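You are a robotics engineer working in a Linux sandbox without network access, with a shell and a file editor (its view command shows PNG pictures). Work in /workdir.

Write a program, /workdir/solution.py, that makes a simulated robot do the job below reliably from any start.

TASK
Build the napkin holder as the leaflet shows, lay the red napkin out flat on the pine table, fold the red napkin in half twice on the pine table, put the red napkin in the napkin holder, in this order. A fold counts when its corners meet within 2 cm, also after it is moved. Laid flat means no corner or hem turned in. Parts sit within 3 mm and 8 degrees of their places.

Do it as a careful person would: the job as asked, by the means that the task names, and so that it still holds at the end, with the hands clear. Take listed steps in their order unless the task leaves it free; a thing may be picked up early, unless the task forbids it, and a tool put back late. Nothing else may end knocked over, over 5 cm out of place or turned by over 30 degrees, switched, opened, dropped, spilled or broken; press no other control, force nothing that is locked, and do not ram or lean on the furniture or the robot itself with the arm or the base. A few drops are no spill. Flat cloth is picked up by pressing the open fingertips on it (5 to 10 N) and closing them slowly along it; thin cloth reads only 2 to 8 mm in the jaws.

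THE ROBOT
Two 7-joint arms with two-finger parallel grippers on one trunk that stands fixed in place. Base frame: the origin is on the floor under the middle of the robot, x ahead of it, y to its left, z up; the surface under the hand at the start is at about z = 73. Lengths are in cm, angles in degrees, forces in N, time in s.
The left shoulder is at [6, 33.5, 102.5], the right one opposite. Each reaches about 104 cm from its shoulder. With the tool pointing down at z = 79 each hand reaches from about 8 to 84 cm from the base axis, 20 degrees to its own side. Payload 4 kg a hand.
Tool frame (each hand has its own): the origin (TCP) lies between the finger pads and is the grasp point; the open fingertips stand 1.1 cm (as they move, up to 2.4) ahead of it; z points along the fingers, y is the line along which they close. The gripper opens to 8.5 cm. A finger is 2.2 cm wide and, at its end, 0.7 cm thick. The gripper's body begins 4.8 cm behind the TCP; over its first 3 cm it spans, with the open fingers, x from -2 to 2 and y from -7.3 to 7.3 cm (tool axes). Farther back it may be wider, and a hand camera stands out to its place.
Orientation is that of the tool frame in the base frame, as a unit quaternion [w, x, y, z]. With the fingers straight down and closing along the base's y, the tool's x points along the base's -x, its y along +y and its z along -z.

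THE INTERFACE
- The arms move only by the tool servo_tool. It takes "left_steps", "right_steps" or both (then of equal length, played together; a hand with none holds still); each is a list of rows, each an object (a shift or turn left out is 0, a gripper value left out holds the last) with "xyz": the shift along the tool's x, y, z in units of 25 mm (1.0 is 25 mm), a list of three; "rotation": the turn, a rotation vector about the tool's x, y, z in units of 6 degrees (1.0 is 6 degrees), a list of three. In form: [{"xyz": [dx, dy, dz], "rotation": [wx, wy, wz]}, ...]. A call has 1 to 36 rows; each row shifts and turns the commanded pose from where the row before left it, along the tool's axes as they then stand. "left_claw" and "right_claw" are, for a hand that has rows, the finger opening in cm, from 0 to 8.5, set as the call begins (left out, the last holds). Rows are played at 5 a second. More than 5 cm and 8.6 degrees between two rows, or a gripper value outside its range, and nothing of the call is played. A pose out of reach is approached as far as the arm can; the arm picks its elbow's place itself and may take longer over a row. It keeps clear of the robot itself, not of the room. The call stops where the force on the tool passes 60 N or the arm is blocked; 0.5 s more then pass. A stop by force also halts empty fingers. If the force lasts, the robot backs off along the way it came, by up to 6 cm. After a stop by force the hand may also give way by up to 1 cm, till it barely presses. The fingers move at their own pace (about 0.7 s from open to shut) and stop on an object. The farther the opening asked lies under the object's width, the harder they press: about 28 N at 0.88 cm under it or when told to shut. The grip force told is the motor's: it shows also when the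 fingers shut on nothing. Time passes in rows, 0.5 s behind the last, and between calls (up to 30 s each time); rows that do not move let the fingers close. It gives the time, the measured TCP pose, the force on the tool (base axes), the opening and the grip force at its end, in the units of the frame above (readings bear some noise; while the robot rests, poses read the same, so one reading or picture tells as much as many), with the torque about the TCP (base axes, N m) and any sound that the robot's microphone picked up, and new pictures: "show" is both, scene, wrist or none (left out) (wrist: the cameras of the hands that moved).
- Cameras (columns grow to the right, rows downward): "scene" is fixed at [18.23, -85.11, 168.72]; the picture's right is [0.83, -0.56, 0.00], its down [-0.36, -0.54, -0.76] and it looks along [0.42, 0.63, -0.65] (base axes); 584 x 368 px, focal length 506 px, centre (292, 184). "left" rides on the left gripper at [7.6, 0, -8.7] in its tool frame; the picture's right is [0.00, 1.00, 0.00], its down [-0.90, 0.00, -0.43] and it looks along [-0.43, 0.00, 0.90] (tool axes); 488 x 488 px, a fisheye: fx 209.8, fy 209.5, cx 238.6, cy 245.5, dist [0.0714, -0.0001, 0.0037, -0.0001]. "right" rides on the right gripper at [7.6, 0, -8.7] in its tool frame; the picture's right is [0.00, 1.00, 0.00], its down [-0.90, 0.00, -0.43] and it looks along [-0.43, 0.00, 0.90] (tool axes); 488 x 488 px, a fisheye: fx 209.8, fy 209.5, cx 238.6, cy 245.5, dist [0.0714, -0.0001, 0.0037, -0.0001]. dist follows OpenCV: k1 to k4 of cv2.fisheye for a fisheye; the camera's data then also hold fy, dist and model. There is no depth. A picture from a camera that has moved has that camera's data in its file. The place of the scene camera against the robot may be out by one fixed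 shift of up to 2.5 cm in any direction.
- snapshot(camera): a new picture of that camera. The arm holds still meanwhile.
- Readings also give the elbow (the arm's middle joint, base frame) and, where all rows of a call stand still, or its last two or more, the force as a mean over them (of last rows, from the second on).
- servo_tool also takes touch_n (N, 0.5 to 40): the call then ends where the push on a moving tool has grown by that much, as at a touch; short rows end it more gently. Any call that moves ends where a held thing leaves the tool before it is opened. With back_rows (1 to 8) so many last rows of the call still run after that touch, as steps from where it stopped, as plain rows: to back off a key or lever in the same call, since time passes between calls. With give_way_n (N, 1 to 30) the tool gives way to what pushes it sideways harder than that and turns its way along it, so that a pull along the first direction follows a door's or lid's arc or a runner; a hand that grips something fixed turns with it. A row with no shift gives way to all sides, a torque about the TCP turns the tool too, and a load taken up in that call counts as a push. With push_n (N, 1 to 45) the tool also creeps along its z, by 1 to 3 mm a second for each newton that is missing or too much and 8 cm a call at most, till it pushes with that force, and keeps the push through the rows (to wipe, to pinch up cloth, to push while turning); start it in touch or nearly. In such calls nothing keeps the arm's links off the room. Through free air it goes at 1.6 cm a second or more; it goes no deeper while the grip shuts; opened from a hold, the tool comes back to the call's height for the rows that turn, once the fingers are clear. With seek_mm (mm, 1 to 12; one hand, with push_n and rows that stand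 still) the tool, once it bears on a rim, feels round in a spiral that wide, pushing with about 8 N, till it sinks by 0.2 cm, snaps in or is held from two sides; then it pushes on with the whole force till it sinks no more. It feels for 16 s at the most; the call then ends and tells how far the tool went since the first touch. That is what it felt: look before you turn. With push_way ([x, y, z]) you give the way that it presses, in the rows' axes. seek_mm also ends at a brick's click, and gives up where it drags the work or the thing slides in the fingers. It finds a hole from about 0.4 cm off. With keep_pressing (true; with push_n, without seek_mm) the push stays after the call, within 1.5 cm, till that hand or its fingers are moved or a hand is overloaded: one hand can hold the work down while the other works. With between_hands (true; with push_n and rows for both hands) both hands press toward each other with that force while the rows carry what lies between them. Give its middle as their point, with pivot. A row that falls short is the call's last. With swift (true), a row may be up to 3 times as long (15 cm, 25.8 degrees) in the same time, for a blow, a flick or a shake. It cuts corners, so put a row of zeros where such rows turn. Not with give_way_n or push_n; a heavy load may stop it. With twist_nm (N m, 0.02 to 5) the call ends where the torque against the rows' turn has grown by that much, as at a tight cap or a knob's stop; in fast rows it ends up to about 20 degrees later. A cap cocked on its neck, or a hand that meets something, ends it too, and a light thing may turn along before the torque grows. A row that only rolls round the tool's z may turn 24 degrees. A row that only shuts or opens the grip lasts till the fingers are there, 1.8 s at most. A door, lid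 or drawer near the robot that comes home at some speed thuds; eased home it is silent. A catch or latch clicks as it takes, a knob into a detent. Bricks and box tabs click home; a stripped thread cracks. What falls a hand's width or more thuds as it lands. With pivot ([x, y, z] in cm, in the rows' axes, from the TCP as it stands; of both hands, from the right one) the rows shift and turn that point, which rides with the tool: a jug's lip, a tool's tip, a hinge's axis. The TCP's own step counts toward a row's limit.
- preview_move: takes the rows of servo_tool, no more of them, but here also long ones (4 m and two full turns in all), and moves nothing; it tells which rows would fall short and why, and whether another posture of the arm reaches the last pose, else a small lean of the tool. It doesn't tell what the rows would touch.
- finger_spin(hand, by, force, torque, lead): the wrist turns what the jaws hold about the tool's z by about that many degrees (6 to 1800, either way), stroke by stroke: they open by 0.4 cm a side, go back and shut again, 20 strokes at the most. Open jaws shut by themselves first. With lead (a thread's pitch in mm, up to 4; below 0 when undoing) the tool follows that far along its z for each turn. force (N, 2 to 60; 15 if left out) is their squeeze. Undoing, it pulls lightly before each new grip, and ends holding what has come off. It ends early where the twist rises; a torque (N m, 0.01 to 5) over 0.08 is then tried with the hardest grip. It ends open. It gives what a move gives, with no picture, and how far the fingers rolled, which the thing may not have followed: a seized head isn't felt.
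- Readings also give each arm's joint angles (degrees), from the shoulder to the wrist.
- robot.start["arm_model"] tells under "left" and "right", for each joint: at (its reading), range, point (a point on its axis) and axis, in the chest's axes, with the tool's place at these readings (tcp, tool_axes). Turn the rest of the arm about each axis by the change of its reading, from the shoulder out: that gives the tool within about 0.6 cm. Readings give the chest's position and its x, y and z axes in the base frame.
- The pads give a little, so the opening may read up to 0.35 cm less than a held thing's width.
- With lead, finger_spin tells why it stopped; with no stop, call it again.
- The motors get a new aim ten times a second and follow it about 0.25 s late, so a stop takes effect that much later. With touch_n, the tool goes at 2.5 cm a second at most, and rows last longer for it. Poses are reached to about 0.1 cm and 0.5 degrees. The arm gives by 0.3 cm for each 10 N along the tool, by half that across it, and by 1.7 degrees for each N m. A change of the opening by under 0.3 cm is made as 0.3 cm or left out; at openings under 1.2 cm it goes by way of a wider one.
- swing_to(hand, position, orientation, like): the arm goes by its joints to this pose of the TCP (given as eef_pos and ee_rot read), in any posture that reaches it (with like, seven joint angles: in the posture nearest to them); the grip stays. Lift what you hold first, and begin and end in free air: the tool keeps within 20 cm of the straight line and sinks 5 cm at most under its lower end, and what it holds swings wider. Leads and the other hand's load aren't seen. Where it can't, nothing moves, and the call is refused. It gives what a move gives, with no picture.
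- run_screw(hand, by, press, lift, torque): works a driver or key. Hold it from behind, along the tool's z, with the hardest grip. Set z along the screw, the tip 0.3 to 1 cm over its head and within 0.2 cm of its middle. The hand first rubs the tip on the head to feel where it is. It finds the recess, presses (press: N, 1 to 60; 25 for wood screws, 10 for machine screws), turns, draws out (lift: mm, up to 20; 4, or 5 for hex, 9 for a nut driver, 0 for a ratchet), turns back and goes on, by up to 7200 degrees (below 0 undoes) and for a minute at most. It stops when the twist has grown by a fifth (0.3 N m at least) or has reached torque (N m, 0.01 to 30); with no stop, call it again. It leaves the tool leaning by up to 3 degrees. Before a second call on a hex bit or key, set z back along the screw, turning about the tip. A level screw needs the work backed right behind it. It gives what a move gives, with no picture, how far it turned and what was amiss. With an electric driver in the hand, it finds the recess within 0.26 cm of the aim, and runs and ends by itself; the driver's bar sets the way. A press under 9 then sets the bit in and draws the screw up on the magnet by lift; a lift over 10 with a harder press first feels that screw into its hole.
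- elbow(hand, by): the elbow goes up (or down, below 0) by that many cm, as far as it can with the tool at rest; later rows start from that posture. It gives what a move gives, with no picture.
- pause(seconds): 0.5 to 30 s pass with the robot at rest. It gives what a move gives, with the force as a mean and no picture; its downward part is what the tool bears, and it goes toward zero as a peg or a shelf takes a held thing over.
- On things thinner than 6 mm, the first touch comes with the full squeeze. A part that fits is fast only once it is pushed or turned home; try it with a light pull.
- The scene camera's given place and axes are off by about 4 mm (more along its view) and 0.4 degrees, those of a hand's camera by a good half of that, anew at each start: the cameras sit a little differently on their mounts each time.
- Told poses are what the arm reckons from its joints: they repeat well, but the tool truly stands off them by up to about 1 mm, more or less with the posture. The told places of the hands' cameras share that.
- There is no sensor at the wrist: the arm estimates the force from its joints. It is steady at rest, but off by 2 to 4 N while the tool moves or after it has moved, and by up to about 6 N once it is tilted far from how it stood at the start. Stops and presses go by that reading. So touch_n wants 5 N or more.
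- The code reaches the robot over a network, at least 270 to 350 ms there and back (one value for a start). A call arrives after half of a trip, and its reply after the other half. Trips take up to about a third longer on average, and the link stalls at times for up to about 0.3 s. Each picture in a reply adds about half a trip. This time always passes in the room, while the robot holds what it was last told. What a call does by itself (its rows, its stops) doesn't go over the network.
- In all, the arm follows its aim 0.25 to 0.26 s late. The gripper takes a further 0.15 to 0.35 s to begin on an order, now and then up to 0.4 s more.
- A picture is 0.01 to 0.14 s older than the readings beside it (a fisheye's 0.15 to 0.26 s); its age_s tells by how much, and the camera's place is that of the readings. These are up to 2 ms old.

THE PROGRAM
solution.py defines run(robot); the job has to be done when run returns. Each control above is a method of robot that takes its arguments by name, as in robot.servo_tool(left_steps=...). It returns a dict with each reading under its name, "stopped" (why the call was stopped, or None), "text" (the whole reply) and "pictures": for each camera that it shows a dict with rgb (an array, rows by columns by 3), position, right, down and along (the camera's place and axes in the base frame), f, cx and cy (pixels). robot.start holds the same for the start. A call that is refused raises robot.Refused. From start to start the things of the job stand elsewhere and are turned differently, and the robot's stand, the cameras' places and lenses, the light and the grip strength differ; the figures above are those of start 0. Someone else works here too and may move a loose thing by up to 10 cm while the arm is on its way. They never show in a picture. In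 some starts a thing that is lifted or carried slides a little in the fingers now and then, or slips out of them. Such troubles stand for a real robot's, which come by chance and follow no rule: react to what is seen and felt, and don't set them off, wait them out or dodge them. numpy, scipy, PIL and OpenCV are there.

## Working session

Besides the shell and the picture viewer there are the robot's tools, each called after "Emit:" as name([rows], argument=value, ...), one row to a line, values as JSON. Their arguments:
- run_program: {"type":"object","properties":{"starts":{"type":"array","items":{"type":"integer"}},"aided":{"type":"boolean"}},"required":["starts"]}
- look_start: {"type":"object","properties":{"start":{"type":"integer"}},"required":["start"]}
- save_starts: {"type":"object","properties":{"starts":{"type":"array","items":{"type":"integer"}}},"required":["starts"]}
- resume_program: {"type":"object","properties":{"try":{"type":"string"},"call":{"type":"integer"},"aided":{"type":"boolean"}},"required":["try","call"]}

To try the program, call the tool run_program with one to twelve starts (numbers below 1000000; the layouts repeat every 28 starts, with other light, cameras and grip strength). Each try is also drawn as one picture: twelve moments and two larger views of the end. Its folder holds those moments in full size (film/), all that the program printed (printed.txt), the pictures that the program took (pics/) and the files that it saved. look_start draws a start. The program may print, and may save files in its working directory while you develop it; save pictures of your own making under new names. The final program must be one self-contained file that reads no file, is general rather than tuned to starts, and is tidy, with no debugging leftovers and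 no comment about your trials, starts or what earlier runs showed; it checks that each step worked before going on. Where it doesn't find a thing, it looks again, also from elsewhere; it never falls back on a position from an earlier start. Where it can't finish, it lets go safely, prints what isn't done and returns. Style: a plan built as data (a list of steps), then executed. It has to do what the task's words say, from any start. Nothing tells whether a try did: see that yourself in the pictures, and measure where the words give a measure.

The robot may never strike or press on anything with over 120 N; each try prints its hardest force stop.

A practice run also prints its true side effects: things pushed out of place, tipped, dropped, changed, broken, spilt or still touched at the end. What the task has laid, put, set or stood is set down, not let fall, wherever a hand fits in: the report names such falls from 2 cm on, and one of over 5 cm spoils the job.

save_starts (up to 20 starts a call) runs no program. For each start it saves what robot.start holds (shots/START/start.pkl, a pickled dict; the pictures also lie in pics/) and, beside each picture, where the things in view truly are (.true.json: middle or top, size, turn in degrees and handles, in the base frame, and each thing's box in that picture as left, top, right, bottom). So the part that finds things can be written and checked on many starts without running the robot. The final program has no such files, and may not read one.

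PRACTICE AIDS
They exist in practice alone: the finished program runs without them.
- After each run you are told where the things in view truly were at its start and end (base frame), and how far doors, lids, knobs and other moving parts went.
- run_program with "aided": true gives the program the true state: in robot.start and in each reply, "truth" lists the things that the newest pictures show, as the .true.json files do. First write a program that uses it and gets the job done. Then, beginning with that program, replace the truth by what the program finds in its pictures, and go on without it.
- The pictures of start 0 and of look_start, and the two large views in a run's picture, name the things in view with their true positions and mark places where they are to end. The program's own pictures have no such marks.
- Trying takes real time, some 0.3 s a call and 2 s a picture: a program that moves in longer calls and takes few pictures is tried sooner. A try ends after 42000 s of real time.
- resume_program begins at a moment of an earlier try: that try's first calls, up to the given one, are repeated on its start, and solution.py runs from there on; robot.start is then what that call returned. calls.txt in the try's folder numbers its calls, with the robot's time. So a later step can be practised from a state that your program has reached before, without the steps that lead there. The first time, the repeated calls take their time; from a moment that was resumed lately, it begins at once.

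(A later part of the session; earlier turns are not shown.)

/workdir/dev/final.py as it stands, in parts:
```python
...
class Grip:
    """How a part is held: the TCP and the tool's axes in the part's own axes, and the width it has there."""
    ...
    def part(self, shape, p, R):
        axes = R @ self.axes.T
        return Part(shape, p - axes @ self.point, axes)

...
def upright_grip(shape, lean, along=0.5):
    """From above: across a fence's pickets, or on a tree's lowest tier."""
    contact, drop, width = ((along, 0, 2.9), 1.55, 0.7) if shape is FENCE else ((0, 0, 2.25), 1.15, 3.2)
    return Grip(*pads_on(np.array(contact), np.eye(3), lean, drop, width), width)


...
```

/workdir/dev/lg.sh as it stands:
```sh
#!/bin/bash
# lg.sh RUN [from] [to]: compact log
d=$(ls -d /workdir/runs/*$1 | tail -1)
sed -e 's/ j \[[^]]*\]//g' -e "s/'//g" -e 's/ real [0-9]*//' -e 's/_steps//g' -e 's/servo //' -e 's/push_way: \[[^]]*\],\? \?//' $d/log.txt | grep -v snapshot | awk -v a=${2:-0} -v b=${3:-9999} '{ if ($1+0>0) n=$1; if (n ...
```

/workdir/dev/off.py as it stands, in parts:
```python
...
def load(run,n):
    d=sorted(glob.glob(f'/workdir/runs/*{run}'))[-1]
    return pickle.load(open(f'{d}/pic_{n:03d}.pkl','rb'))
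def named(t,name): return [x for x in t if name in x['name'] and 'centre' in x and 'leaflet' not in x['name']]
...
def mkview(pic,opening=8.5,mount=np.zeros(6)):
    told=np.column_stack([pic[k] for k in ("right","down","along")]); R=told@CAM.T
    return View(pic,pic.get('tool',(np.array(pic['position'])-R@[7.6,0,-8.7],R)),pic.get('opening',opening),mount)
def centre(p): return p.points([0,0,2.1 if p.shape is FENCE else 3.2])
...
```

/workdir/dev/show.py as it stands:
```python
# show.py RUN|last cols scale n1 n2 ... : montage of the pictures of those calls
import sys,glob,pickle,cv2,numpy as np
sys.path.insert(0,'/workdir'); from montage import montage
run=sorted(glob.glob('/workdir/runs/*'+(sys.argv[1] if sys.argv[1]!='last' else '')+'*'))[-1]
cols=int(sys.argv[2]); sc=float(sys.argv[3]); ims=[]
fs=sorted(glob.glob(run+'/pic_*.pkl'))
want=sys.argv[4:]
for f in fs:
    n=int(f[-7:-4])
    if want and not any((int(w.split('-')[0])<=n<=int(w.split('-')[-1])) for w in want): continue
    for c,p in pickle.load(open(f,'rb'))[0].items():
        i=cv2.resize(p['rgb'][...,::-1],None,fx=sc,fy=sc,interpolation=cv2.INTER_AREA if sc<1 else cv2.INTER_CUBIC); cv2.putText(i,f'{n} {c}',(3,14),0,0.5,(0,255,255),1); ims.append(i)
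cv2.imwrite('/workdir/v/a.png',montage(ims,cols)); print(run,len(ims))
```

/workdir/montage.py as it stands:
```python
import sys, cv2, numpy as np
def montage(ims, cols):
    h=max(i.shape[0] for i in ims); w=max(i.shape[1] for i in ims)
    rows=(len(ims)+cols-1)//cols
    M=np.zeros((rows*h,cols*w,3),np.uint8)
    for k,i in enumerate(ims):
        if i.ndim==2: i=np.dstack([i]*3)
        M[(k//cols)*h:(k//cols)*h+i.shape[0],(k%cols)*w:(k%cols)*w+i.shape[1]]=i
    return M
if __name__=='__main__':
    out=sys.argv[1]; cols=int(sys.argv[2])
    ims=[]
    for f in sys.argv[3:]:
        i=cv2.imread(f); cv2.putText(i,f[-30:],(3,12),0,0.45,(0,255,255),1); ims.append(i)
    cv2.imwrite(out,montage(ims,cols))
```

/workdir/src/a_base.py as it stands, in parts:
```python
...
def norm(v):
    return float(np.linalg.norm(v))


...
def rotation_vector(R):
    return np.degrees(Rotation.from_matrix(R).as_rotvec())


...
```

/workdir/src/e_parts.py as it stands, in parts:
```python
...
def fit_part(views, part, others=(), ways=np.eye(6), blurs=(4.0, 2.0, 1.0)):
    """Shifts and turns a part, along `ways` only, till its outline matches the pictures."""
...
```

```bash
cd /workdir && cat > dev/ev.sh <<'E'
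#!/bin/bash
# ev.sh RUN [from] [to]: the notes of a log with call numbers
awk -v a=${2:-0} -v b=${3:-9999} '{ if ($1+0>0) n=$1; if (n>=a && n<=b) { if ($1==">>") {sub(/^ *>> /,""); print n, $0} else if (/left the tool|##/) print n, "!!", substr($0,index($0," real ")) } }' /workdir/runs/$1/log.txt | grep -v "${X:-zzzz}" | cut -c1-${W:-130}
E
chmod +x dev/ev.sh; X='level rise\|holder \[\|inspect' dev/ev.sh 048_start292 | head -90
```

```text
1 STEP find the holder's base
8 find holder 0.98 [-0.09  0.12  0.    0.28  0.12 -0.14] [ 69.84 -11.59]
15 find holder 0.97 [-0.19 -0.02  0.44 -0.02 -0.09  0.07] [ 69.84 -11.64]
15 STEP set a fence in the back slot
21 survey [-0.0, -0.1, 0.0] y0 t0/0 m0.86 [-0.1, -0.0, 0.0] y0 t0/0 m0.79 [-0.0, -0.0, 0.0] y0 t0/0 m0.78 [0.1, 0.1, 0.0] y0 t0/0 
21 back lean 30 3.1 180 0 0 0
25 close [-0.2, 0.2, -0.2] y0 t11/9 m0.77
30 !!  real 143 stopped in row 27 (right hand): the held thing left the tool; the commanded pose is now th | r [74.91, -12.78, 84.
38 survey [-0.0, -0.0, 0.0] y0 t0/0 m0.68 [-0.0, -0.4, -0.0] y-1 t6/0 m0.88 [-0.1, 0.0, -0.0] y-0 t0/0 m0.85 [-0.1, -0.2, 0.0] y0 
38 back lean 30 3.1 0 0 0 0
42 close [-0.0, -0.1, -0.0] y-0 t0/0 m0.88
54 inserted drawn 0.0 [0.06 0.01 0.02] None
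60 stands back [ 0.08 -0.02  0.  ] 0.82 2 0.89
60 STEP set a fence in the left slot
60 left lean 10 3.1 180 0 0 0
64 close [-0.0, 0.0, 0.0] y-0 t0/0 m0.86
76 inserted drawn 0.0 [-0.07 -0.    0.01] None
82 stands left [-0.01  0.1   0.  ] 0.83 3 0.9
82 STEP set a fence in the right slot
82 right lean 10 3.1 180 5 0 0
86 close [0.1, 0.4, -0.5] y2 t10/0 m0.74
98 inserted drawn 0.0 [-0.02  0.01  0.01] None
104 stands right [0.2  0.06 0.  ] 0.81 6 0.88
104 STEP set a tree in the back left hole
104 back left lean 20 5.6 345 0 30 0
108 close [-0.0, -0.1, 0.0] y0 t0/0 m0.89
120 inserted drawn 0.0 [ 0.04 -0.02  0.01] None
126 stands back left [-0.08  0.    0.  ] 0.8 2 0.84
126 STEP set a tree in the back right hole
132 survey [-0.1, 0.0, 0.0] y0 t0/0 m0.79 [-0.1, -0.0, 0.0] y0 t0/0 m0.78 [0.1, 0.1, 0.0] y0 t0/0 m0.75
132 back right lean 10 5.6 105 0 15 0
136 close [-0.0, -0.1, 0.0] y0 t0/0 m0.84
148 inserted drawn 0.0 [ 0.02 -0.06  0.39] None
157 inserted drawn 0.0 [ 0.01 -0.11  0.4 ] None
166 inserted drawn 0.0 [0.08 0.01 0.74] None
175 inserted drawn 0.0 [ 0.15 -0.22  0.01] None
181 stands back right [ 0.   -0.38  0.  ] 0.72 11 0.83
187 survey [-0.1, -0.1, -0.2] y0 t8/11 m0.82 [-0.1, 0.0, 0.0] y0 t0/0 m0.79
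187 back right lean 10 5.6 270 0 15 0
191 close [-0.1, -0.0, -0.3] y0 t11/11 m0.81
203 inserted drawn 0.0 [0.08 0.06 0.64] None
212 inserted drawn 0.0 [0.08 0.04 0.62] None
221 inserted drawn 0.0 [ 0.05 -0.03  0.73] None
230 inserted drawn 0.0 [ 0.1  -0.01  0.58] None
236 back right lean 10 5.6 0 0 15 0
240 close [0.1, -0.0, 0.0] y0 t0/0 m0.80
252 inserted drawn 0.0 [ 0.04 -0.02  0.01] None
258 stands back right [-0.05 -0.02  0.  ] 0.82 1 0.83
258 STEP set a tree in the front left hole
258 front left lean 0 5.6 345 0 45 0
262 close [0.0, -0.0, 0.0] y0 t0/0 m0.84
274 inserted drawn 0.0 [0.03 0.03 0.  ] None
280 stands front left [0.04 0.03 0.  ] 0.84 2 0.86
280 STEP set a tree in the front right hole
286 survey [-0.1, -0.1, 0.0] y0 t0/0 m0.78
286 front right lean 0 5.6 345 0 30 0
290 close [0.0, -0.1, 0.0] y0 t0/0 m0.85
302 inserted drawn 0.0 [-0.05  0.09  0.  ] None
308 stands front right [0.04 0.03 0.  ] 0.84 3 0.86
308 STEP see that the holder is complete
312 find holder 0.98 [-0.19 -0.02  0.44 -0.02 -0.09  0.07] [ 70.59 -12.13]
316 stands back [0.75 0.52 0.  ] 0.44 40 0.51
316 stands left [0.21 0.21 0.  ] 0.85 5 0.9
316 stands right [0.32 1.65 0.  ] 0.61 65 0.8
316 stands back left [-1.5   0.82  0.  ] 0.69 26 0.77
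316 stands back right [-0.05  0.03  0.  ] 0.84 1 0.86
316 stands front left [ 0.03 -0.03  0.  ] 0.86 3 0.89
316 stands front right [0.08 0.02 0.  ] 0.57 4 0.59
320 stands back [-1.31  0.97  0.  ] 0.6 71 0.75
324 stands right [0.42 0.79 0.  ] 0.65 101 0.85
328 stands back left [-1.53  1.16  0.  ] 0.62 4 0.59
332 stands front right [0.03 0.04 0.  ] 0.84 3 0.87
333 STEP set a fence in the back slot
339 survey [0.0, 0.0, -0.1] y0 t59/58 m0.83 [-0.1, 0.0, 0.0] y1 t97/97 m0.82 [-0.2, 0.0, 0.0] y-0 t97/97 m0.82
343 close [-0.1, 0.0, 0.0] y-0 t97/97 m0.86
359 back lean 40 3.1 180 0 0 0
363 close [0.0, -0.1, -0.0] y-0 t0/0 m0.91
375 inserted drawn 0.0 [-0.07 -0.    0.39] None
385 find holder 0.95 [-0.19 -0.02  0.44 -0.02 -0.09  0.07] [ 68.99 -11.81]
392 inserted drawn 0.0 [ 0.47 -0.26  1.55] stopped in row 12 (right hand): the force on the tool changed by as much as was asked; 
400 inserted drawn 0.0 [ 0.48 -0.19  1.63] stopped in row 12 (right hand): the force on the tool changed by as much as was asked; 
408 back lean 30 3.1 0 0 0 0
412 close [-0.1, -0.1, 0.5] y1 t3/0 m0.90
423 inserted drawn 0.0 [ 0.61 -0.17  1.51] fell short
431 inserted drawn 0.0 [ 0.54 -0.11  1.54] stopped in row 12 (right hand): the force on the tool changed by as much as was asked; 
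439 inserted drawn 0.0 [ 0.5  -0.17  1.59] stopped in row 12 (right hand): the force on the tool changed by as much as was asked; 
447 inserted drawn 0.0 [ 0.57 -0.22  1.5 ] stopped in row 12 (right hand): the force on the tool changed by as much as was asked; 
453 back lean 30 3.1 0 0 0 0
457 close [-0.1, -0.1, 0.5] y-1 t6/0 m0.85
468 inserted drawn 0.0 [ 0.57 -0.2   1.47] fell short
```

```bash
cd /workdir && W=200 bash dev/lg.sh 048_start292 136 186 | cut -c1-150; python dev/show.py 048_start292 4 0.9 126 145 154 181 200 256 272 306
```

```text
137 {right: 5, right_claw: 5.6} t 293.0  | r [44.32, -29.96, 80.29] w 5.65 g 0.0 F [1.1, 1.3, 0.1]
138 {right: 7, touch_n: 8} t 295.4  | r [44.28, -30.07, 76.63] w 5.6 g 0.1 F [1.2, 0.4, 0.3]
139 {right: 5, right_claw: 0.0} t 297.9  | r [44.27, -30.07, 76.66] w 3.15 g 38.8 F [1.4, 0.2, 0.8]
140 {right: 5} t 299.9  | r [44.35, -30.09, 82.74] w 3.15 g 38.5 F [1.1, 0.0, -0.1]
141 {right: 11} t 303.1  | r [76.15, -22.39, 83.88] w 3.12 g 39.2 F [0.3, -0.2, -1.0]
142 {right: 8, touch_n: 8} t 305.8  | r [76.21, -22.29, 79.51] w 3.12 g 39.0 F [0.7, 0.6, 1.0]
143 {push_n: 12, right: 4} t 307.5  | r [76.29, -22.26, 79.44] w 3.12 g 39.0 F [-2.9, 0.3, 11.7]
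   >> level rise -0.02
144 {right: 5} t 309.4  | r [74.95, -25.46, 79.85] w 3.08 g 38.9 F [-0.2, 1.3, -0.8]
   >> holder [ 0.05 -0.01  0.16] 1.0
146 {right: 4} t 311.7  | r [78.31, -25.98, 80.42] w 3.08 g 38.7 F [0.9, 0.1, -1.1]
147 {right: 11, touch_n: 15} t 314.9  | r [78.3, -25.46, 79.05] w 3.08 g 38.5 F [-3.6, -1.5, 6.3]
148 {push_n: 8, right: 3} t 316.4  | r [78.3, -25.46, 79.03] w 3.08 g 38.7 F [-3.7, -1.8, 7.3]
   >> inserted drawn 0.0 [ 0.02 -0.06  0.39] None
149 {right: 4} t 318.3  | r [78.32, -25.4, 79.96] w 3.08 g 38.2 F [1.7, 1.9, -0.8]
150 {right: 1} t 319.5  | r [76.3, -22.31, 80.9] w 3.08 g 39.3 F [1.3, 0.2, -0.3]
151 {right: 3, touch_n: 8} t 321.1  | r [76.32, -22.29, 79.64] w 3.08 g 38.4 F [0.8, 0.8, 0.3]
152 {push_n: 12, right: 4} t 322.8  | r [76.33, -22.31, 79.4] w 3.08 g 38.3 F [-3.8, -0.2, 11.7]
   >> level rise -0.04
153 {right: 5} t 324.6  | r [75.0, -25.49, 79.63] w 3.08 g 38.7 F [0.9, 0.8, -0.2]
   >> holder [0.03 0.01 0.14] 0.97
155 {right: 4} t 327.2  | r [78.38, -25.88, 80.41] w 3.08 g 38.1 F [0.5, 1.3, -0.9]
156 {right: 11, touch_n: 15} t 330.3  | r [78.35, -25.47, 79.02] w 3.08 g 38.6 F [-3.5, -2.2, 5.8]
157 {push_n: 8, right: 3} t 331.9  | r [78.35, -25.47, 79.0] w 3.08 g 38.9 F [-4.2, -2.1, 7.2]
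   >> inserted drawn 0.0 [ 0.01 -0.11  0.4 ] None
158 {right: 4} t 333.6  | r [78.38, -25.37, 79.88] w 3.08 g 38.5 F [1.6, 0.1, -0.3]
159 {right: 2} t 334.9  | r [76.32, -22.37, 80.92] w 3.08 g 38.8 F [0.7, -0.5, -0.4]
160 {right: 4, touch_n: 8} t 336.6  | r [76.35, -22.17, 79.52] w 3.08 g 38.9 F [-0.2, 1.6, -0.1]
161 {push_n: 12, right: 4} t 338.3  | r [76.4, -22.14, 79.38] w 3.08 g 38.4 F [-2.5, 0.7, 11.5]
   >> level rise -0.02
162 {right: 5} t 340.2  | r [75.09, -25.41, 79.57] w 3.08 g 38.9 F [1.8, 2.2, 0.3]
   >> holder [ 0.02 -0.01  0.04] 0.97
164 {right: 4} t 342.7  | r [78.68, -25.92, 80.31] w 3.08 g 39.0 F [0.7, -0.4, 0.2]
165 {right: 11, touch_n: 15} t 345.9  | r [78.73, -25.34, 79.32] w 3.08 g 38.8 F [-4.5, 0.7, 9.3]
166 {push_n: 8, right: 3} t 347.4  | r [78.75, -25.34, 79.32] w 3.08 g 38.6 F [-2.1, 1.1, 6.9]
   >> inserted drawn 0.0 [0.08 0.01 0.74] None
167 {right: 4} t 349.1  | r [78.7, -25.34, 80.22] w 3.08 g 38.8 F [0.5, 1.6, 0.2]
168 {right: 1} t 351.0  | r [76.39, -22.35, 80.89] w 3.08 g 38.8 F [0.6, 1.4, -0.3]
169 {right: 4, touch_n: 8} t 353.4  | r [76.36, -22.24, 79.55] w 3.08 g 38.7 F [1.4, 0.4, -0.1]
170 {push_n: 12, right: 4} t 355.1  | r [76.41, -22.25, 79.38] w 3.08 g 38.4 F [-5.0, 0.0, 12.5]
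   >> level rise 0.0
171 {right: 5} t 357.2  | r [75.08, -25.46, 79.59] w 3.08 g 39.3 F [1.5, 1.3, 0.1]
   >> holder [ 0.04  0.06 -0.03] 0.9
173 {right: 4} t 360.4  | r [78.08, -25.93, 80.33] w 3.08 g 39.0 F [1.4, 0.7, -0.8]
174 {right: 11, touch_n: 15} t 363.4  | r [78.3, -25.48, 78.93] w 3.08 g 38.8 F [1.6, -0.6, 4.3]
175 {push_n: 8, right: 3} t 364.9  | r [78.26, -25.55, 78.59] w 3.08 g 39.0 F [1.1, -0.9, 5.5]
   >> inserted drawn 0.0 [ 0.15 -0.22  0.01] None
176 {right: 4, right_claw: 4.35} t 368.2  | r [78.24, -25.49, 78.56] w 4.4 g 0.0 F [-0.3, 0.4, -1.3]
177 {right: 5} t 370.1  | r [77.79, -25.28, 85.58] w 4.4 g 0.2 F [1.0, 0.1, -1.6]
178 {right: 3, right_claw: 8.5} t 372.4  | r [75.66, -34.42, 86.19] w 8.53 g 0.1 F [0.8, 2.0, 0.2]
180 {right: 3, right_claw: 8.5} t 374.6  | r [75.05, -25.48, 86.15] w 8.53 g 0.1 F [0.4, 0.4, -0.2]
   >> inspect 0.77
   >> stands back right [ 0.   -0.38  0.  ] 0.72 11 0.83
182 {right: 4, right_claw: 8.5} t 377.2  | r [74.01, -33.36, 91.53] w 8.53 g 0.2 F [1.2, 0.1, 0.4]
184 {right: 4, right_claw: 8.5} t 380.2  | r [61.19, -27.38, 91.59] w 8.53 g 0.2 F [1.5, 0.0, 0.2]
186 {right: 4, right_claw: 8.5} t 383.2  | r [72.22, -17.95, 91.62] w 8.53 g 0.1 F [1.2, 1.8, -0.2]
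   >> survey [-0.1, -0.1, -0.2] y0 t8/11 m0.82 [-0.1, 0.0, 0.0] y0 t0/0 m0.79
   >> back right lean 10 5.6 270 0 15 0
/workdir/runs/048_start292 7
```

View /workdir/v/a.png

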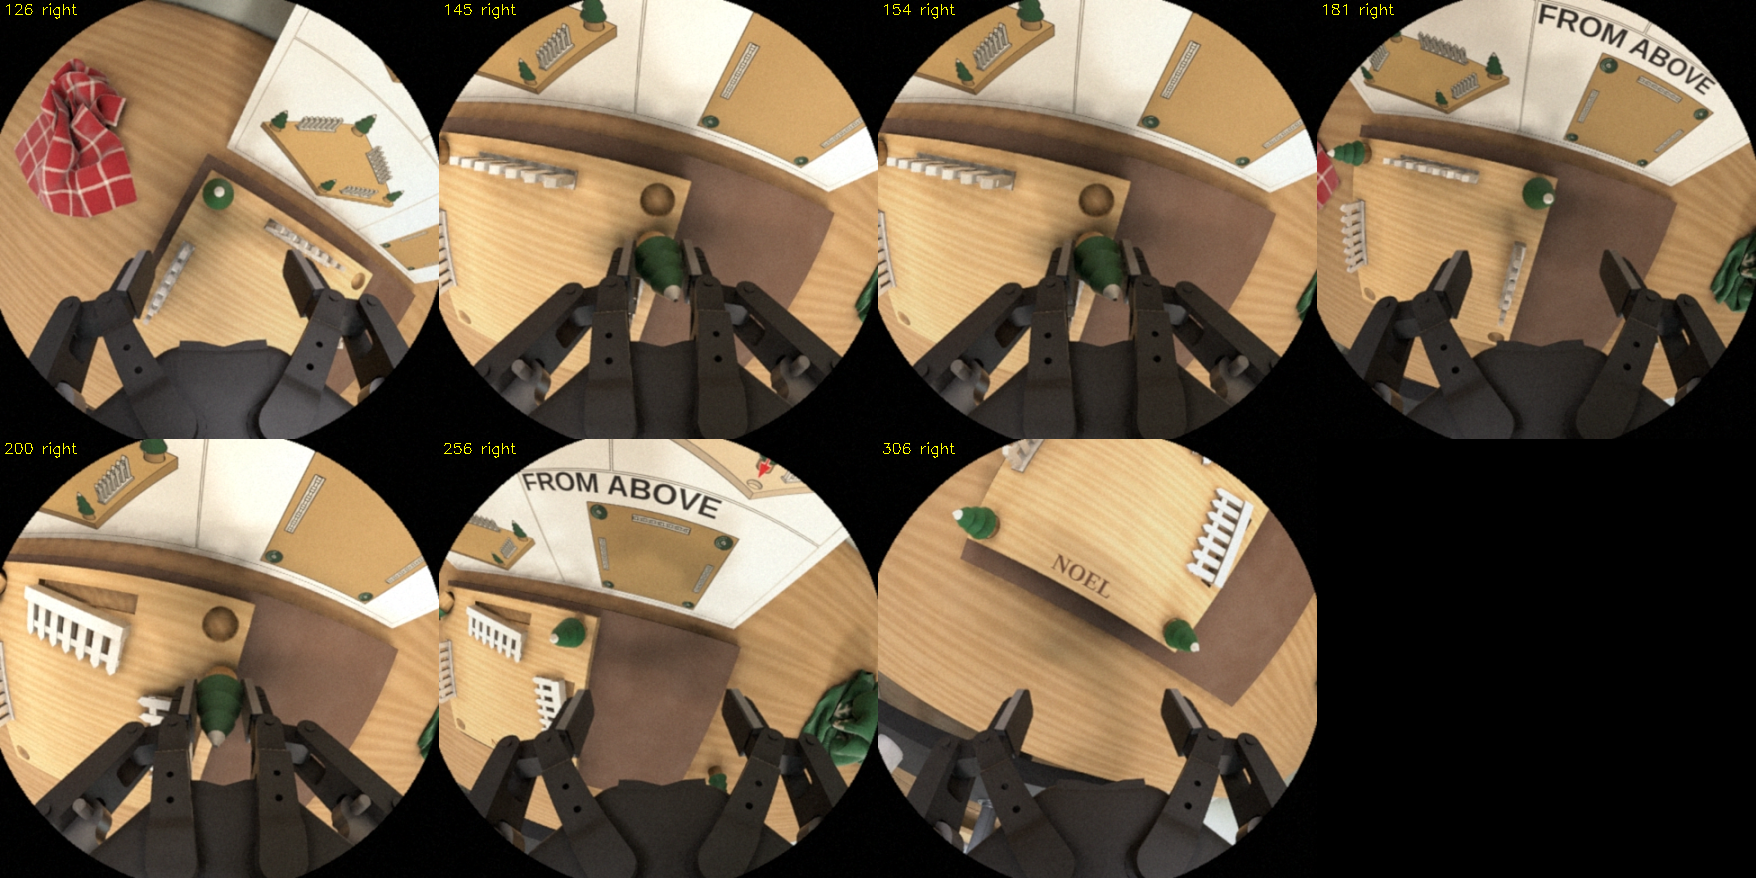

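```bash
cd /workdir && W=200 bash dev/lg.sh 048_start292 190 200 | cut -c1-170; W=200 bash dev/lg.sh 048_start292 368 393 | cut -c1-170;  X='level rise\|holder \[\|inspect\|lies\|close' dev/ev.sh 048_start295 | cut -c1-110 | head -120
```

```text
190 {right: 3, right_claw: 8.5} t 391.6  | r [75.34, -26.54, 86.19] w 8.53 g 0.0 F [0.3, -0.8, 0.6]
   >> close [-0.1, -0.0, -0.3] y0 t11/11 m0.81
192 {right: 4, right_claw: 5.6} t 394.9  | r [78.34, -25.54, 82.06] w 5.6 g 0.2 F [1.2, 2.3, 0.0]
193 {right: 7, touch_n: 8} t 397.2  | r [78.24, -25.66, 78.48] w 5.6 g 0.1 F [0.7, 1.2, 0.7]
194 {right: 5, right_claw: 0.0} t 399.7  | r [78.23, -25.64, 78.59] w 3.05 g 38.8 F [0.7, 1.6, 2.3]
195 {right: 5} t 401.6  | r [78.27, -25.65, 84.55] w 3.05 g 38.3 F [0.3, 1.2, -6.4]
196 {right: 5} t 403.7  | r [76.17, -22.23, 84.02] w 3.05 g 38.7 F [0.8, 0.3, -0.9]
197 {right: 9, touch_n: 8} t 406.5  | r [76.25, -22.24, 79.48] w 3.05 g 39.4 F [0.3, 0.5, -0.3]
198 {push_n: 12, right: 4} t 408.2  | r [76.45, -22.24, 79.26] w 3.05 g 39.4 F [-0.7, -0.7, 10.3]
   >> level rise -0.25
199 {right: 5} t 410.3  | r [74.77, -25.35, 79.56] w 3.05 g 39.4 F [1.3, 1.8, -0.1]
   >> holder [ 0.83 -0.12  0.24] 1.0
368 {right: 24} t 733.9  | r [75.64, -13.45, 84.29] w 0.6 g 37.4 F [1.2, 0.1, 0.6]
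369 {right: 8, touch_n: 8} t 736.6  | r [75.68, -13.56, 80.31] w 0.6 g 37.3 F [0.8, 0.7, 5.1]
370 {push_n: 12, right: 4} t 738.4  | r [75.74, -13.49, 80.2] w 0.6 g 37.4 F [0.4, 0.6, 10.6]
   >> level rise 0.38
371 {right: 2} t 739.7  | r [75.66, -13.53, 80.61] w 0.6 g 36.6 F [0.5, 0.3, -2.2]
   >> holder [-0.05 -0.09  0.14] 0.83
373 {right: 5} t 742.2  | r [80.65, -14.84, 81.42] w 0.6 g 37.6 F [1.1, 0.4, 2.1]
374 {right: 12, touch_n: 15} t 745.5  | r [81.26, -14.83, 79.8] w 0.6 g 37.3 F [-1.8, -0.7, 7.8]
375 {push_n: 8, right: 3} t 747.0  | r [81.27, -14.82, 79.79] w 0.6 g 37.2 F [-1.3, -0.4, 7.6]
   >> inserted drawn 0.0 [-0.07 -0.    0.39] None
376 {right: 4} t 748.7  | r [81.28, -14.76, 80.69] w 0.6 g 37.1 F [1.4, 0.6, -0.5]
377 {right: 3} t 751.0  | r [75.58, -13.6, 81.75] w 0.6 g 37.3 F [1.2, 0.9, -1.7]
378 {right: 4, touch_n: 8} t 753.5  | r [75.47, -13.64, 80.27] w 0.6 g 37.4 F [0.2, 0.2, -1.0]
379 {push_n: 12, right: 4} t 755.1  | r [75.67, -13.63, 79.71] w 0.6 g 36.8 F [-1.1, -0.6, 11.3]
   >> level rise -0.49
380 {right: 2} t 756.4  | r [75.53, -13.61, 79.93] w 0.6 g 37.2 F [0.3, -0.8, -1.0]
   >> holder [ 0.94 -0.19  0.49] 0.19
382 {right: 15} t 761.0  | r [58.22, -17.57, 96.57] w 0.6 g 37.1 F [1.8, 0.4, -0.6]
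384 {right: 3} t 763.4  | r [53.54, -15.23, 89.54] w 0.6 g 37.7 F [1.3, 1.0, -0.9]
   >> find holder 0.95 [-0.19 -0.02  0.44 -0.02 -0.09  0.07] [ 68.99 -11.81]
386 {right: 13} t 767.7  | r [74.05, -13.25, 84.22] w 0.6 g 37.2 F [1.6, 0.1, -0.3]
387 {right: 9, touch_n: 8} t 770.4  | r [74.02, -13.22, 79.82] w 0.6 g 37.2 F [0.4, 0.7, 0.0]
388 {push_n: 12, right: 4} t 772.1  | r [74.08, -13.27, 79.72] w 0.6 g 37.8 F [-1.9, -0.7, 9.8]
   >> level rise 0.01
389 {right: 2} t 773.5  | r [73.95, -13.24, 79.96] w 0.6 g 37.6 F [1.8, 0.3, -0.4]
   >> holder [ 0.07 -0.02 -0.04] 0.78
391 {right: 5} t 776.0  | r [79.32, -14.12, 80.83] w 0.6 g 37.8 F [1.5, -0.2, 0.1]
392 {right: 12, touch_n: 15} t 779.5 stopped in row 12 (right hand): the force on the tool changed by as much as was asked; the | r [80.37, -14.42, 80.47] w 0.6 g 37.1 F 
   >> inserted drawn 0.0 [ 0.47 -0.26  1.55] stopped in row 12 (right hand): the force on the tool changed by as much as was asked; the commanded pose now lies on the row
393 {right: 4} t 781.2  | r [80.33, -14.41, 81.88] w 0.6 g 37.1 F [0.6, 0.0, -1.3]
1 STEP find the holder's base
8 find holder 0.96 [ 0.04 -0.08  0.33  0.03 -0.45  0.28] [69.44 -4.53]
15 find holder 0.98 [-0.06  0.04 -0.15  0.13 -0.17  0.13] [69.45 -4.47]
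15 STEP set a fence in the back slot
21 survey [-0.1, 0.1, 0.0] y0 t0/0 m0.88 [-0.1, 0.0, 0.0] y0 t0/0 m0.88 [-0.0, -0.0, 0.0] y0 t0/0 m0.80 [-0.1,
21 back lean 40 2.1 0 0 0 -1
37 inserted drawn 0.0 [-0.03 -0.04 -0.  ] None
43 stands back [0.09 0.04 0.  ] 0.83 1 0.9
43 STEP set a fence in the left slot
45 left lean 20 3.1 0 0 0 0
54 !!  real 247 stopped in row 16 (right hand): the held thing left the tool; the commanded pose is now th | r
62 survey [-0.2, 0.1, 0.0] y0 t0/0 m0.69 [0.1, -1.1, -1.2] y0 t0/0 m0.53 [-0.1, -0.0, -0.0] y-0 t0/0 m0.82 [-0
62 left lean 20 3.1 0 0 0 0
86 inserted drawn 0.0 [ 0.04 -0.07 -0.02] None
92 stands left [0.04 0.11 0.  ] 0.84 3 0.89
92 STEP set a fence in the right slot
92 right lean 0 3.1 0 0 0 0
108 inserted drawn 0.0 [ 0.07 -0.05  0.  ] None
114 stands right [-0.01  0.08  0.  ] 0.83 3 0.9
114 STEP set a tree in the back left hole
114 back left lean 30 5.6 0 0 30 0
130 inserted drawn 0.0 [ 0.12 -0.01  0.42] None
139 inserted drawn 0.0 [ 0.29 -0.03  0.27] None
148 inserted drawn 0.0 [ 0.23 -0.16  0.06] None
154 stands back left [ 0.64 -0.14  0.  ] 0.8 16 0.89
160 survey [-0.1, 0.1, -0.1] y0 t16/17 m0.86 [12.5, -14.0, 0.0] y0 t0/0 m0.51
160 back left lean 40 5.6 15 0 30 0
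176 inserted drawn 0.0 [0.09 0.21 0.43] None
185 inserted drawn 0.0 [0.2  0.2  0.35] None
194 inserted drawn 0.0 [ 0.22 -0.    0.24] None
200 stands back left [2.22 0.45 0.  ] 0.66 65 0.9
206 survey [0.1, 0.0, 1.3] y0 t0/58 m0.68 [12.7, -11.7, 1.2] y0 t0/0 m0.53
206 back left lean 30 5.6 255 0 30 0
221 survey [-0.0, 0.1, -0.1] y0 t73/58 m0.82
232 survey [-0.0, 0.3, -0.2] y0 t91/72 m0.79
243 survey [-0.0, 0.4, -0.4] y0 t104/80 m0.73 [-0.1, -1.1, -1.2] y0 t0/0 m0.53
243 stand tree True 0.9344298259965182
247 stand tree True 1.0223484209452092
251 stand tree True 1.0554319165584232
255 stand tree True 1.0857826000834898
270 back left lean 20 5.6 270 0 30 0
286 inserted drawn 0.0 [-0.03  0.09  0.02] None
292 stands back left [-0.01 -0.03  0.  ] 0.83 1 0.85
292 STEP set a tree in the back right hole
292 back right lean 10 5.6 0 0 15 0
296 back right lean 10 5.6 0 0 15 0
305 !!  real 1130 stopped in row 1 (right hand): the held thing left the tool; the commanded pose is now the |
313 survey [-0.1, 0.1, -0.0] y0 t104/104 m0.84 [-0.0, 0.0, 0.0] y0 t0/0 m0.82 [0.0, 0.1, 0.0] y0 t0/0 m0.78
313 back right lean 10 5.6 300 0 15 0
321 !!  real 1182 stopped in row 5 (right hand): the held thing left the tool; the commanded pose is now the |
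329 survey [-0.1, 0.1, -0.0] y0 t104/104 m0.87 [0.0, 0.1, 0.0] y0 t0/0 m0.82 [-0.1, 0.0, 0.0] y0 t0/0 m0.80
329 back right lean 10 5.6 75 0 15 0
345 inserted drawn 0.0 [0.04 0.   0.  ] None
351 stands back right [-0.03  0.04  0.  ] 0.82 1 0.84
351 STEP set a tree in the front left hole
351 front left lean 10 5.6 0 0 45 0
367 inserted drawn 0.0 [0.01 0.14 0.  ] None
373 stands front left [0.02 0.   0.  ] 0.83 1 0.85
373 STEP set a tree in the front right hole
373 stand tree True 0.901354557978721
388 front right lean 0 5.6 270 0 15 0
404 inserted drawn 0.0 [ 0.12 -0.02 -0.03] None
410 stands front right [0. 0. 0.] 0.84 2 0.86
410 STEP see that the holder is complete
414 find holder 0.99 [-0.06  0.04 -0.15  0.13 -0.17  0.13] [67.12 -6.54]
418 stands back [0.42 0.05 0.  ] 0.62 10 0.65
418 stands left [0.1  0.24 0.  ] 0.84 4 0.88
418 stands right [ 0.13 -0.26  0.  ] 0.57 7 0.62
418 stands back left [ 0.01 -0.05  0.  ] 0.87 4 0.89
418 stands back right [-0.05 -0.01  0.  ] 0.87 2 0.89
418 stands front left [ 0.03 -0.07  0.  ] 0.86 3 0.88
418 stands front right [0.01 0.04 0.  ] 0.5 2 0.54
422 stands back [ 0.1  -0.01  0.  ] 0.83 2 0.91
426 stands front right [0.02 0.   0.  ] 0.84 2 0.86
427 STEP lay the napkin out flat
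431 look 431 0.31 top 78.1 err [30.1, 23.6, 5.1, 5.1] box [20.7 17.4 17.4 15.7] [2.8 3.3 1.6 0.8] short 12.3
439 look 439 0.54 top 77.9 err [22.3, 9.7, 5.9, 5.9] box [28.4 25.6 13.8 32.7] [9.6 2.1 0.3 0.7] short 11.6
448 pinched [0.2, 0.32]
450 STOP [-16.  37.  33.   0.] stopped in row 6 (left hand): the force on the tool changed by as much
453 band 0.61 0.83 12.9
459 look 459 0.56 top 76.9 err [2.1, 7.2, 18.4, 2.1] box [26.6 22.6 28.3 18. ] [1.5 1.7 0.3 1.1] short 10.8
468 pinched [0.29, 0.84]
470 STOP [-16.  37.  33.   0.] stopped in row 5 (left hand): the force on the tool changed by as much
473 band 0.7 1.0 23.7
479 look 479 0.58 top 75.8 err [18.2, 13.6, 3.7, 3.7] box [20.1 22.6 25.6 28. ] [0.8 1.6 0.4 1.4] short 9.1
488 pinched [0.2, 0.32]
490 STOP [-16.  37.  33.   0.] stopped in row 4 (left hand): the force on the tool changed by as much
493 band 0.91 1.0 19.8
499 look 499 0.69 top 75.5 err [9.3, 5.9, 5.9, 10.8] box [25.9 24.  27.7 26.1] [0.7 0.6 0.7 0.3] short 5.1
508 pinched [0.24, 0.16]
510 STOP [-16.  37.  33.   0.] stopped in row 9 (right hand): the force on the tool changed by as muc
513 band 1.0 1.0 25.1
519 look 519 0.78 top 74.4 err [0.7, 7.4, 12.8, 0.7] box [28.5 27.  30.4 21.6] [0.3 0.5 0.6 1. ] short 5.4
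532 look 532 0.96 top 74.4 err [0.5, 0.9, 0.9, 1.3] box [29.1 30.8 30.6 30.6] [0.4 0.4 0.4 0.6] short 2.0
541 pinched [0.24, 0.24]
545 band 0.95 0.93 30.1
551 look 551 0.71 top 74.3 err [13.6, 15.7, 0.8, 0.8] box [21.3 30.6 20.3 30.3] [1.2 0.3 0.5 0.3] short 7.1
564 look 564 0.92 top 73.9 err [2.4, 2.6, 2.6, 2.0] box [28.6 31.  28.1 30.9] [0.4 0.3 0.3 0.3] short 3.1
573 pinched [0.2, 0.16]
576 STOP [-16.  37.  33.   0.] stopped in row 5 (right hand): the force on the tool changed by as muc
579 band 1.0 1.0 24.7
585 look 585 0.82 top 74.7 err [9.5, 0.0, 0.0, 6.9] box [26.2 31.2 24.6 28.4] [0.7 0.7 0.3 0.3] short 4.3
598 look 598 0.98 top 74.0 err [0.3, 0.0, 0.0, 1.1] box [31.  30.5 30.8 30.8] [1.1 0.3 0.3 0.4] short 1.4
```

```bash
cd /workdir && cat > dev/t_held.py <<'E'
# held parts: true pose against the nominal grip, and what the picture tells
exec(open('/workdir/dev/off.py').read())
import re,os
from multiprocessing import Pool
def one(a):
    d,n,sock,lean,rise,mount,res=a
    pics,t=pickle.load(open(f'{d}/pic_{n:03d}.pkl','rb'))
    if not t: return None
    v=mkview(pics['right'],mount=mount); shape=FENCE if sock in SLOTS else TREE
    g=upright_grip(shape,lean); g=Grip(g.point+UP*rise,g.axes,g.width); part=g.part(shape,*v.tool)
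    ts=named(t,shape.name)
    if not ts: return None
    b=min(ts,key=lambda x:norm(centre(part)-x['centre'])); err=(b['centre']-centre(part))@part.axes
    x,y=part.axes[:,0],part.axes[:,1]
    f1=fit_part([v],part,(),[np.r_[x,0,0,0]],(4.,2.,1.)); f2=fit_part([v],f1,(),[np.r_[x,0,0,0],np.r_[0,0,0,y]],(2.,1.))
    e=lambda f:round(float((centre(f)-centre(part))@x),2)
    return shape.name,d.split('/')[-1],n,sock,lean,round(rise,2),'w',v.opening,'true',np.round(err,2).tolist(),b['tilt'],'fit',e(f1),round(f1.match,2),'|',e(f2),round(float(rotation_vector(f2.axes@part.axes.T)@y)),round(f2.match,2),'res',res
jobs=[]
for d in sorted(sum((glob.glob(f'/workdir/runs/{r}*') for r in sys.argv[1:]),[])):
    L=open(d+'/log.txt').read().split('\n'); n=0
    for i,l in enumerate(L):
        if l[:1].isdigit(): n=int(l.split()[0])
        if m:=re.match(r'\s+>> find holder \S+ \[(.*?)\]',l): mount=np.array(m[1].split(),float)
        if m:=re.match(r'\s+>> (.*) lean (\d+)',l): sock,lean,rise=m[1],int(m[2]),0
        if m:=re.match(r'\s+>> level rise (\S+)',l): rise+=np.clip(float(m[1]),-0.6,1.2)
        if re.match(r'\s+>> holder \[',l):
            r=[k[1] for k in (re.match(r'\s+>> inserted drawn \S+ \[.* (\S+) *\]',x) for x in L[i:i+6]) if k]
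            jobs.append((d,n,sock,lean,rise,mount,r[0] if r else '-'))
R=sorted(filter(None,Pool(8).map(one,jobs))); pickle.dump(R,open('/tmp/held.pkl','wb'))
for name in ('fence','tree'):
    S=[r for r in R if r[0]==name]; ok=[r for r in S if abs(r[9][0])<0.25 and r[10]<4 and r[-1]!='-' and abs(float(r[-1]))<0.2]
    print(name,len(S),'plain',len(ok),'true',np.round([np.mean([r[9] for r in ok],0),np.std([r[9] for r in ok],0)],2).tolist())
    for k in (12,15): e=[r[k]-r[9][0] for r in ok]; print('  fit err',np.round([np.mean(e),np.std(e),min(e),max(e)],2))
    e=[r[16] for r in ok]; print('  tilt',np.round([np.mean(e),np.std(e),min(e),max(e)],1),'match',np.round(np.percentile([r[13] for r in ok],[0,10,50]),2))
    for r in S:
        if r not in ok and not r[1].endswith('046_start3'): print(*r[1:])
E
python dev/t_held.py 046 048
```

```text
fence 93 plain 63 true [[0.1, 0.01, -0.11], [0.09, 0.05, 0.05]]
  fit err [-0.05  0.12 -0.39  0.19]
  fit err [-0.16  0.15 -0.54  0.21]
  tilt [-11.    8.3 -29.    0. ] match [0.26 0.31 0.38]
046_start1 34 back 30 -0.05 w 8.5 true [0.28, -0.01, -0.09] 0 fit 0.25 0.4 | 0.25 0 0.4 res 0.01
046_start13 34 back 40 0.14 w 8.5 true [0.25, -0.05, -0.06] 1 fit 0.25 0.4 | 0.25 0 0.4 res 0.01
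046_start20 34 back 20 0.28 w 8.5 true [0.12, 0.05, -0.06] 0 fit 0.16 0.38 | 0.16 -1 0.38 res 0.76
046_start20 43 back 20 0.25 w 8.5 true [0.17, 0.05, -0.07] 0 fit 0.16 0.37 | 0.19 -2 0.37 res -
046_start20 52 back 20 0.23 w 8.5 true [0.09, 0.07, -0.13] 1 fit 0.19 0.38 | 0.17 -1 0.38 res 0.86
046_start20 61 back 20 1.07 w 8.5 true [-0.14, 0.03, -0.14] 1 fit -0.13 0.36 | -0.42 -10 0.36 res 0.57
046_start20 127 right 20 -0.21 w 8.5 true [0.53, -0.0, -0.21] 1 fit 0.61 0.35 | 0.52 -8 0.35 res 0.
046_start7 36 back 10 0.0 w 8.5 true [-0.02, 0.0, -0.2] 0 fit 0.0 0.38 | -0.2 -25 0.38 res 0.59
048_start292 95 right 10 0.08 w 8.5 true [0.32, 0.03, 0.44] 10 fit 0.53 0.43 | 0.28 -9 0.43 res 0.01
048_start292 372 back 40 0.38 w 8.5 true [0.04, 0.01, 0.41] 2 fit 0.0 0.28 | 0.0 0 0.28 res 0.39
048_start292 381 back 40 -0.11 w 8.5 true [0.06, -0.07, -0.1] 2 fit -0.08 0.22 | -0.08 0 0.22 res -
048_start292 390 back 40 -0.1 w 8.5 true [-0.02, -0.06, -0.07] 2 fit -0.12 0.29 | -0.12 0 0.29 res 1.55
048_start292 398 back 40 -0.13 w 8.5 true [-0.02, 0.01, -0.15] 1 fit -0.14 0.29 | -0.11 -1 0.29 res 1.63
048_start292 421 back 30 0.37 w 8.5 true [0.24, 0.0, -0.07] 0 fit 0.22 0.37 | 0.22 0 0.37 res 1.51
048_start292 429 back 30 0.35 w 8.5 true [0.23, -0.03, -0.06] 1 fit 0.22 0.36 | 0.22 0 0.36 res 1.54
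048_start292 437 back 30 0.33 w 8.5 true [0.25, 0.01, -0.06] 1 fit 0.2 0.37 | 0.2 0 0.37 res 1.59
048_start292 445 back 30 0.31 w 8.5 true [0.23, -0.06, -0.07] 1 fit 0.19 0.37 | 0.24 2 0.37 res 1.5
048_start292 466 back 30 0.3 w 8.5 true [0.11, 0.02, -0.1] 1 fit 0.07 0.37 | 0.07 2 0.36 res 1.47
048_start292 474 back 30 0.24 w 8.5 true [0.05, -0.01, -0.17] 0 fit 0.05 0.34 | 0.05 0 0.34 res 1.45
048_start292 482 back 30 0.21 w 8.5 true [0.12, -0.03, -0.17] 0 fit 0.06 0.34 | 0.06 0 0.34 res 1.55
048_start292 490 back 30 0.46 w 8.5 true [0.07, -0.07, -0.17] 0 fit 0.0 0.35 | 0.01 -5 0.35 res 1.52
048_start292 547 back 10 0.0 w 8.5 true [0.1, -0.05, 0.01] 0 fit -0.06 0.39 | -0.33 -20 0.4 res 1.5
048_start292 555 back 10 -0.01 w 8.5 true [0.12, -0.07, 0.03] 0 fit 0.0 0.38 | -0.3 -21 0.39 res 1.53
048_start292 563 back 10 -0.05 w 8.5 true [0.11, 0.01, -0.04] 0 fit 0.0 0.38 | -0.27 -18 0.39 res 1.52
048_start292 571 back 10 -0.07 w 8.5 true [0.08, -0.04, -0.05] 0 fit 0.0 0.38 | -0.3 -21 0.39 res 1.5
048_start295 75 left 20 -0.01 w 8.5 true [0.28, -0.08, -0.05] 1 fit 0.13 0.37 | 0.09 -5 0.37 res 1.72
048_start295 83 left 20 1.09 w 8.5 true [0.34, -0.02, -0.02] 0 fit 0.3 0.35 | 0.09 -8 0.35 res -0.02
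048_start296 34 back 40 1.09 w 8.5 true [0.35, 0.08, -0.1] 1 fit 0.33 0.38 | 0.24 -8 0.38 res -0.02
048_start297 78 right 0 -0.04 w 8.5 true [0.26, 0.03, -0.06] 0 fit 0.09 0.41 | -0.05 -10 0.42 res -0.01
tree 169 plain 81 true [[0.04, 0.01, -0.15], [0.09, 0.05, 0.05]]
  fit err [ 0.1   0.07 -0.09  0.28]
  fit err [ 0.07  0.07 -0.11  0.22]
  tilt [ 3.4  1.8 -2.   7. ] match [0.4  0.51 0.54]
046_start1 102 back left 30 -0.03 w 8.5 true [0.31, 0.05, -0.25] 1 fit 0.3 0.44 | 0.3 0 0.44 res 0.01
046_start11 182 front left 0 -0.04 w 8.5 true [-0.01, 0.02, -0.07] 5 fit 0.05 0.52 | 0.02 3 0.52 res 0.51
046_start11 191 front left 0 -0.03 w 8.5 true [0.03, -0.06, -0.07] 4 fit 0.05 0.52 | 0.01 4 0.52 res 0.02
046_start13 139 back left 30 -0.02 w 8.5 true [0.32, -0.02, -0.04] 0 fit 0.18 0.46 | 0.22 -1 0.46 res 0.02
046_start2 102 back left 30 -0.03 w 8.5 true [0.27, 0.02, -0.1] 1 fit 0.26 0.47 | 0.27 -1 0.47 res 0.
046_start2 124 back right 10 0.0 w 8.5 true [0.15, 0.08, 0.1] 5 fit 0.11 0.52 | 0.08 3 0.52 res -0.05
046_start2 146 front left 0 -0.01 w 8.5 true [0.04, 0.09, -0.04] 4 fit -0.0 0.52 | -0.03 3 0.52 res 0.46
046_start2 155 front left 0 -0.04 w 8.5 true [0.07, 0.14, 0.05] 8 fit -0.06 0.49 | -0.08 2 0.5 res 0.41
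046_start2 164 front left 0 -0.07 w 8.5 true [0.05, 0.14, 0.01] 9 fit 0.0 0.49 | -0.03 5 0.49 res 0.61
046_start2 173 front left 0 -0.08 w 8.5 true [0.09, 0.12, 0.06] 9 fit 0.01 0.49 | -0.01 5 0.49 res 0.59
046_start20 210 front left 0 -0.06 w 8.5 true [0.01, -0.11, -0.06] 7 fit 0.05 0.49 | 0.01 6 0.49 res 0.43
046_start20 219 front left 0 -0.07 w 8.5 true [0.02, -0.04, -0.12] 7 fit 0.06 0.49 | 0.02 7 0.49 res -0.01
046_start9 146 front left 10 0.02 w 8.5 true [0.01, -0.05, -0.19] 0 fit 0.17 0.54 | 0.14 4 0.55 res 0.22
046_start9 230 front right 0 -0.05 w 8.5 true [-0.07, 0.12, -0.03] 7 fit -0.06 0.48 | -0.08 4 0.48 res 0.63
046_start9 239 front right 0 -0.02 w 8.5 true [-0.04, 0.06, -0.01] 7 fit -0.08 0.48 | -0.1 5 0.48 res -0.03
048_start280 118 back left 30 -0.05 w 8.5 true [0.37, 0.16, -0.12] 1 fit 0.3 0.45 | 0.3 0 0.45 res 0.
048_start280 162 front left 0 0.23 w 8.5 true [-0.2, 0.35, 0.05] 14 fit -0.34 0.48 | -0.36 2 0.48 res 0.48
048_start280 171 front left 0 0.21 w 8.5 true [-0.12, 0.23, 0.12] 14 fit -0.32 0.48 | -0.34 2 0.48 res 0.56
048_start280 180 front left 0 0.86 w 8.5 true [-0.09, 0.24, 0.1] 13 fit -0.24 0.48 | -0.27 2 0.49 res 0.56
048_start280 189 front left 0 0.85 w 8.5 true [-0.12, 0.28, 0.1] 13 fit -0.24 0.48 | -0.26 3 0.48 res 0.65
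048_start288 150 back left 20 -0.02 w 8.5 true [0.02, -0.03, -0.11] 4 fit 0.21 0.49 | 0.19 2 0.5 res 0.
048_start292 145 back right 10 -0.02 w 8.5 true [0.16, -0.15, 0.01] 9 fit 0.14 0.49 | 0.12 2 0.49 res 0.39
048_start292 154 back right 10 -0.06 w 8.5 true [0.2, -0.07, -0.0] 10 fit 0.17 0.48 | 0.16 5 0.48 res 0.4
048_start292 163 back right 10 -0.08 w 8.5 true [0.23, -0.12, 0.02] 11 fit 0.17 0.48 | 0.14 4 0.48 res 0.74
048_start292 172 back right 10 -0.08 w 8.5 true [0.19, -0.13, 0.01] 10 fit 0.17 0.48 | 0.14 5 0.48 res 0.01
048_start292 200 back right 10 -0.25 w 8.5 true [0.18, 0.05, -0.12] 6 fit 0.2 0.54 | 0.21 -1 0.54 res 0.64
048_start292 209 back right 10 -0.3 w 8.5 true [0.26, 0.11, -0.17] 4 fit 0.35 0.53 | 0.32 3 0.54 res 0.62
048_start292 218 back right 10 -0.33 w 8.5 true [0.29, 0.18, -0.04] 10 fit 0.32 0.49 | 0.3 4 0.5 res 0.73
048_start292 227 back right 10 -0.35 w 8.5 true [0.39, 0.16, -0.04] 10 fit 0.34 0.49 | 0.31 3 0.5 res 0.58
048_start292 299 front right 0 -0.08 w 8.5 true [0.05, -0.02, -0.12] 5 fit 0.14 0.48 | 0.09 5 0.49 res 0.
048_start295 127 back left 30 -0.13 w 8.5 true [0.24, -0.2, -0.15] 9 fit 0.23 0.32 | 0.23 0 0.32 res 0.42
048_start295 136 back left 30 -0.15 w 8.5 true [0.32, -0.2, -0.05] 13 fit 0.15 0.29 | 0.15 0 0.29 res 0.27
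048_start295 145 back left 30 -0.13 w 8.5 true [0.35, -0.31, -0.03] 15 fit 0.05 0.33 | 0.12 -2 0.32 res 0.06
048_start295 173 back left 40 -0.14 w 8.5 true [0.36, -0.19, 0.17] 19 fit 0.04 0.47 | 0.29 16 0.48 res 0.43
048_start295 182 back left 40 -0.17 w 8.5 true [0.49, -0.17, 0.16] 23 fit 0.1 0.48 | 0.1 0 0.48 res 0.35
048_start295 191 back left 40 -0.25 w 8.5 true [0.65, -0.22, 0.08] 35 fit 0.37 0.43 | 0.54 27 0.49 res 0.24
048_start297 144 front left 10 -0.03 w 8.5 true [0.25, 0.04, -0.21] 1 fit 0.3 0.54 | 0.25 4 0.56 res 0.01
048_start301 122 back right 10 -0.01 w 8.5 true [0.07, 0.06, -0.08] 1 fit 0.21 0.55 | 0.19 3 0.56 res 0.69
048_start301 131 back right 10 -0.01 w 8.5 true [0.14, 0.01, -0.08] 1 fit 0.21 0.55 | 0.18 3 0.56 res 0.68
048_start301 140 back right 10 -0.04 w 8.5 true [0.13, -0.03, -0.12] 0 fit 0.2 0.55 | 0.17 2 0.56 res 0.8
```

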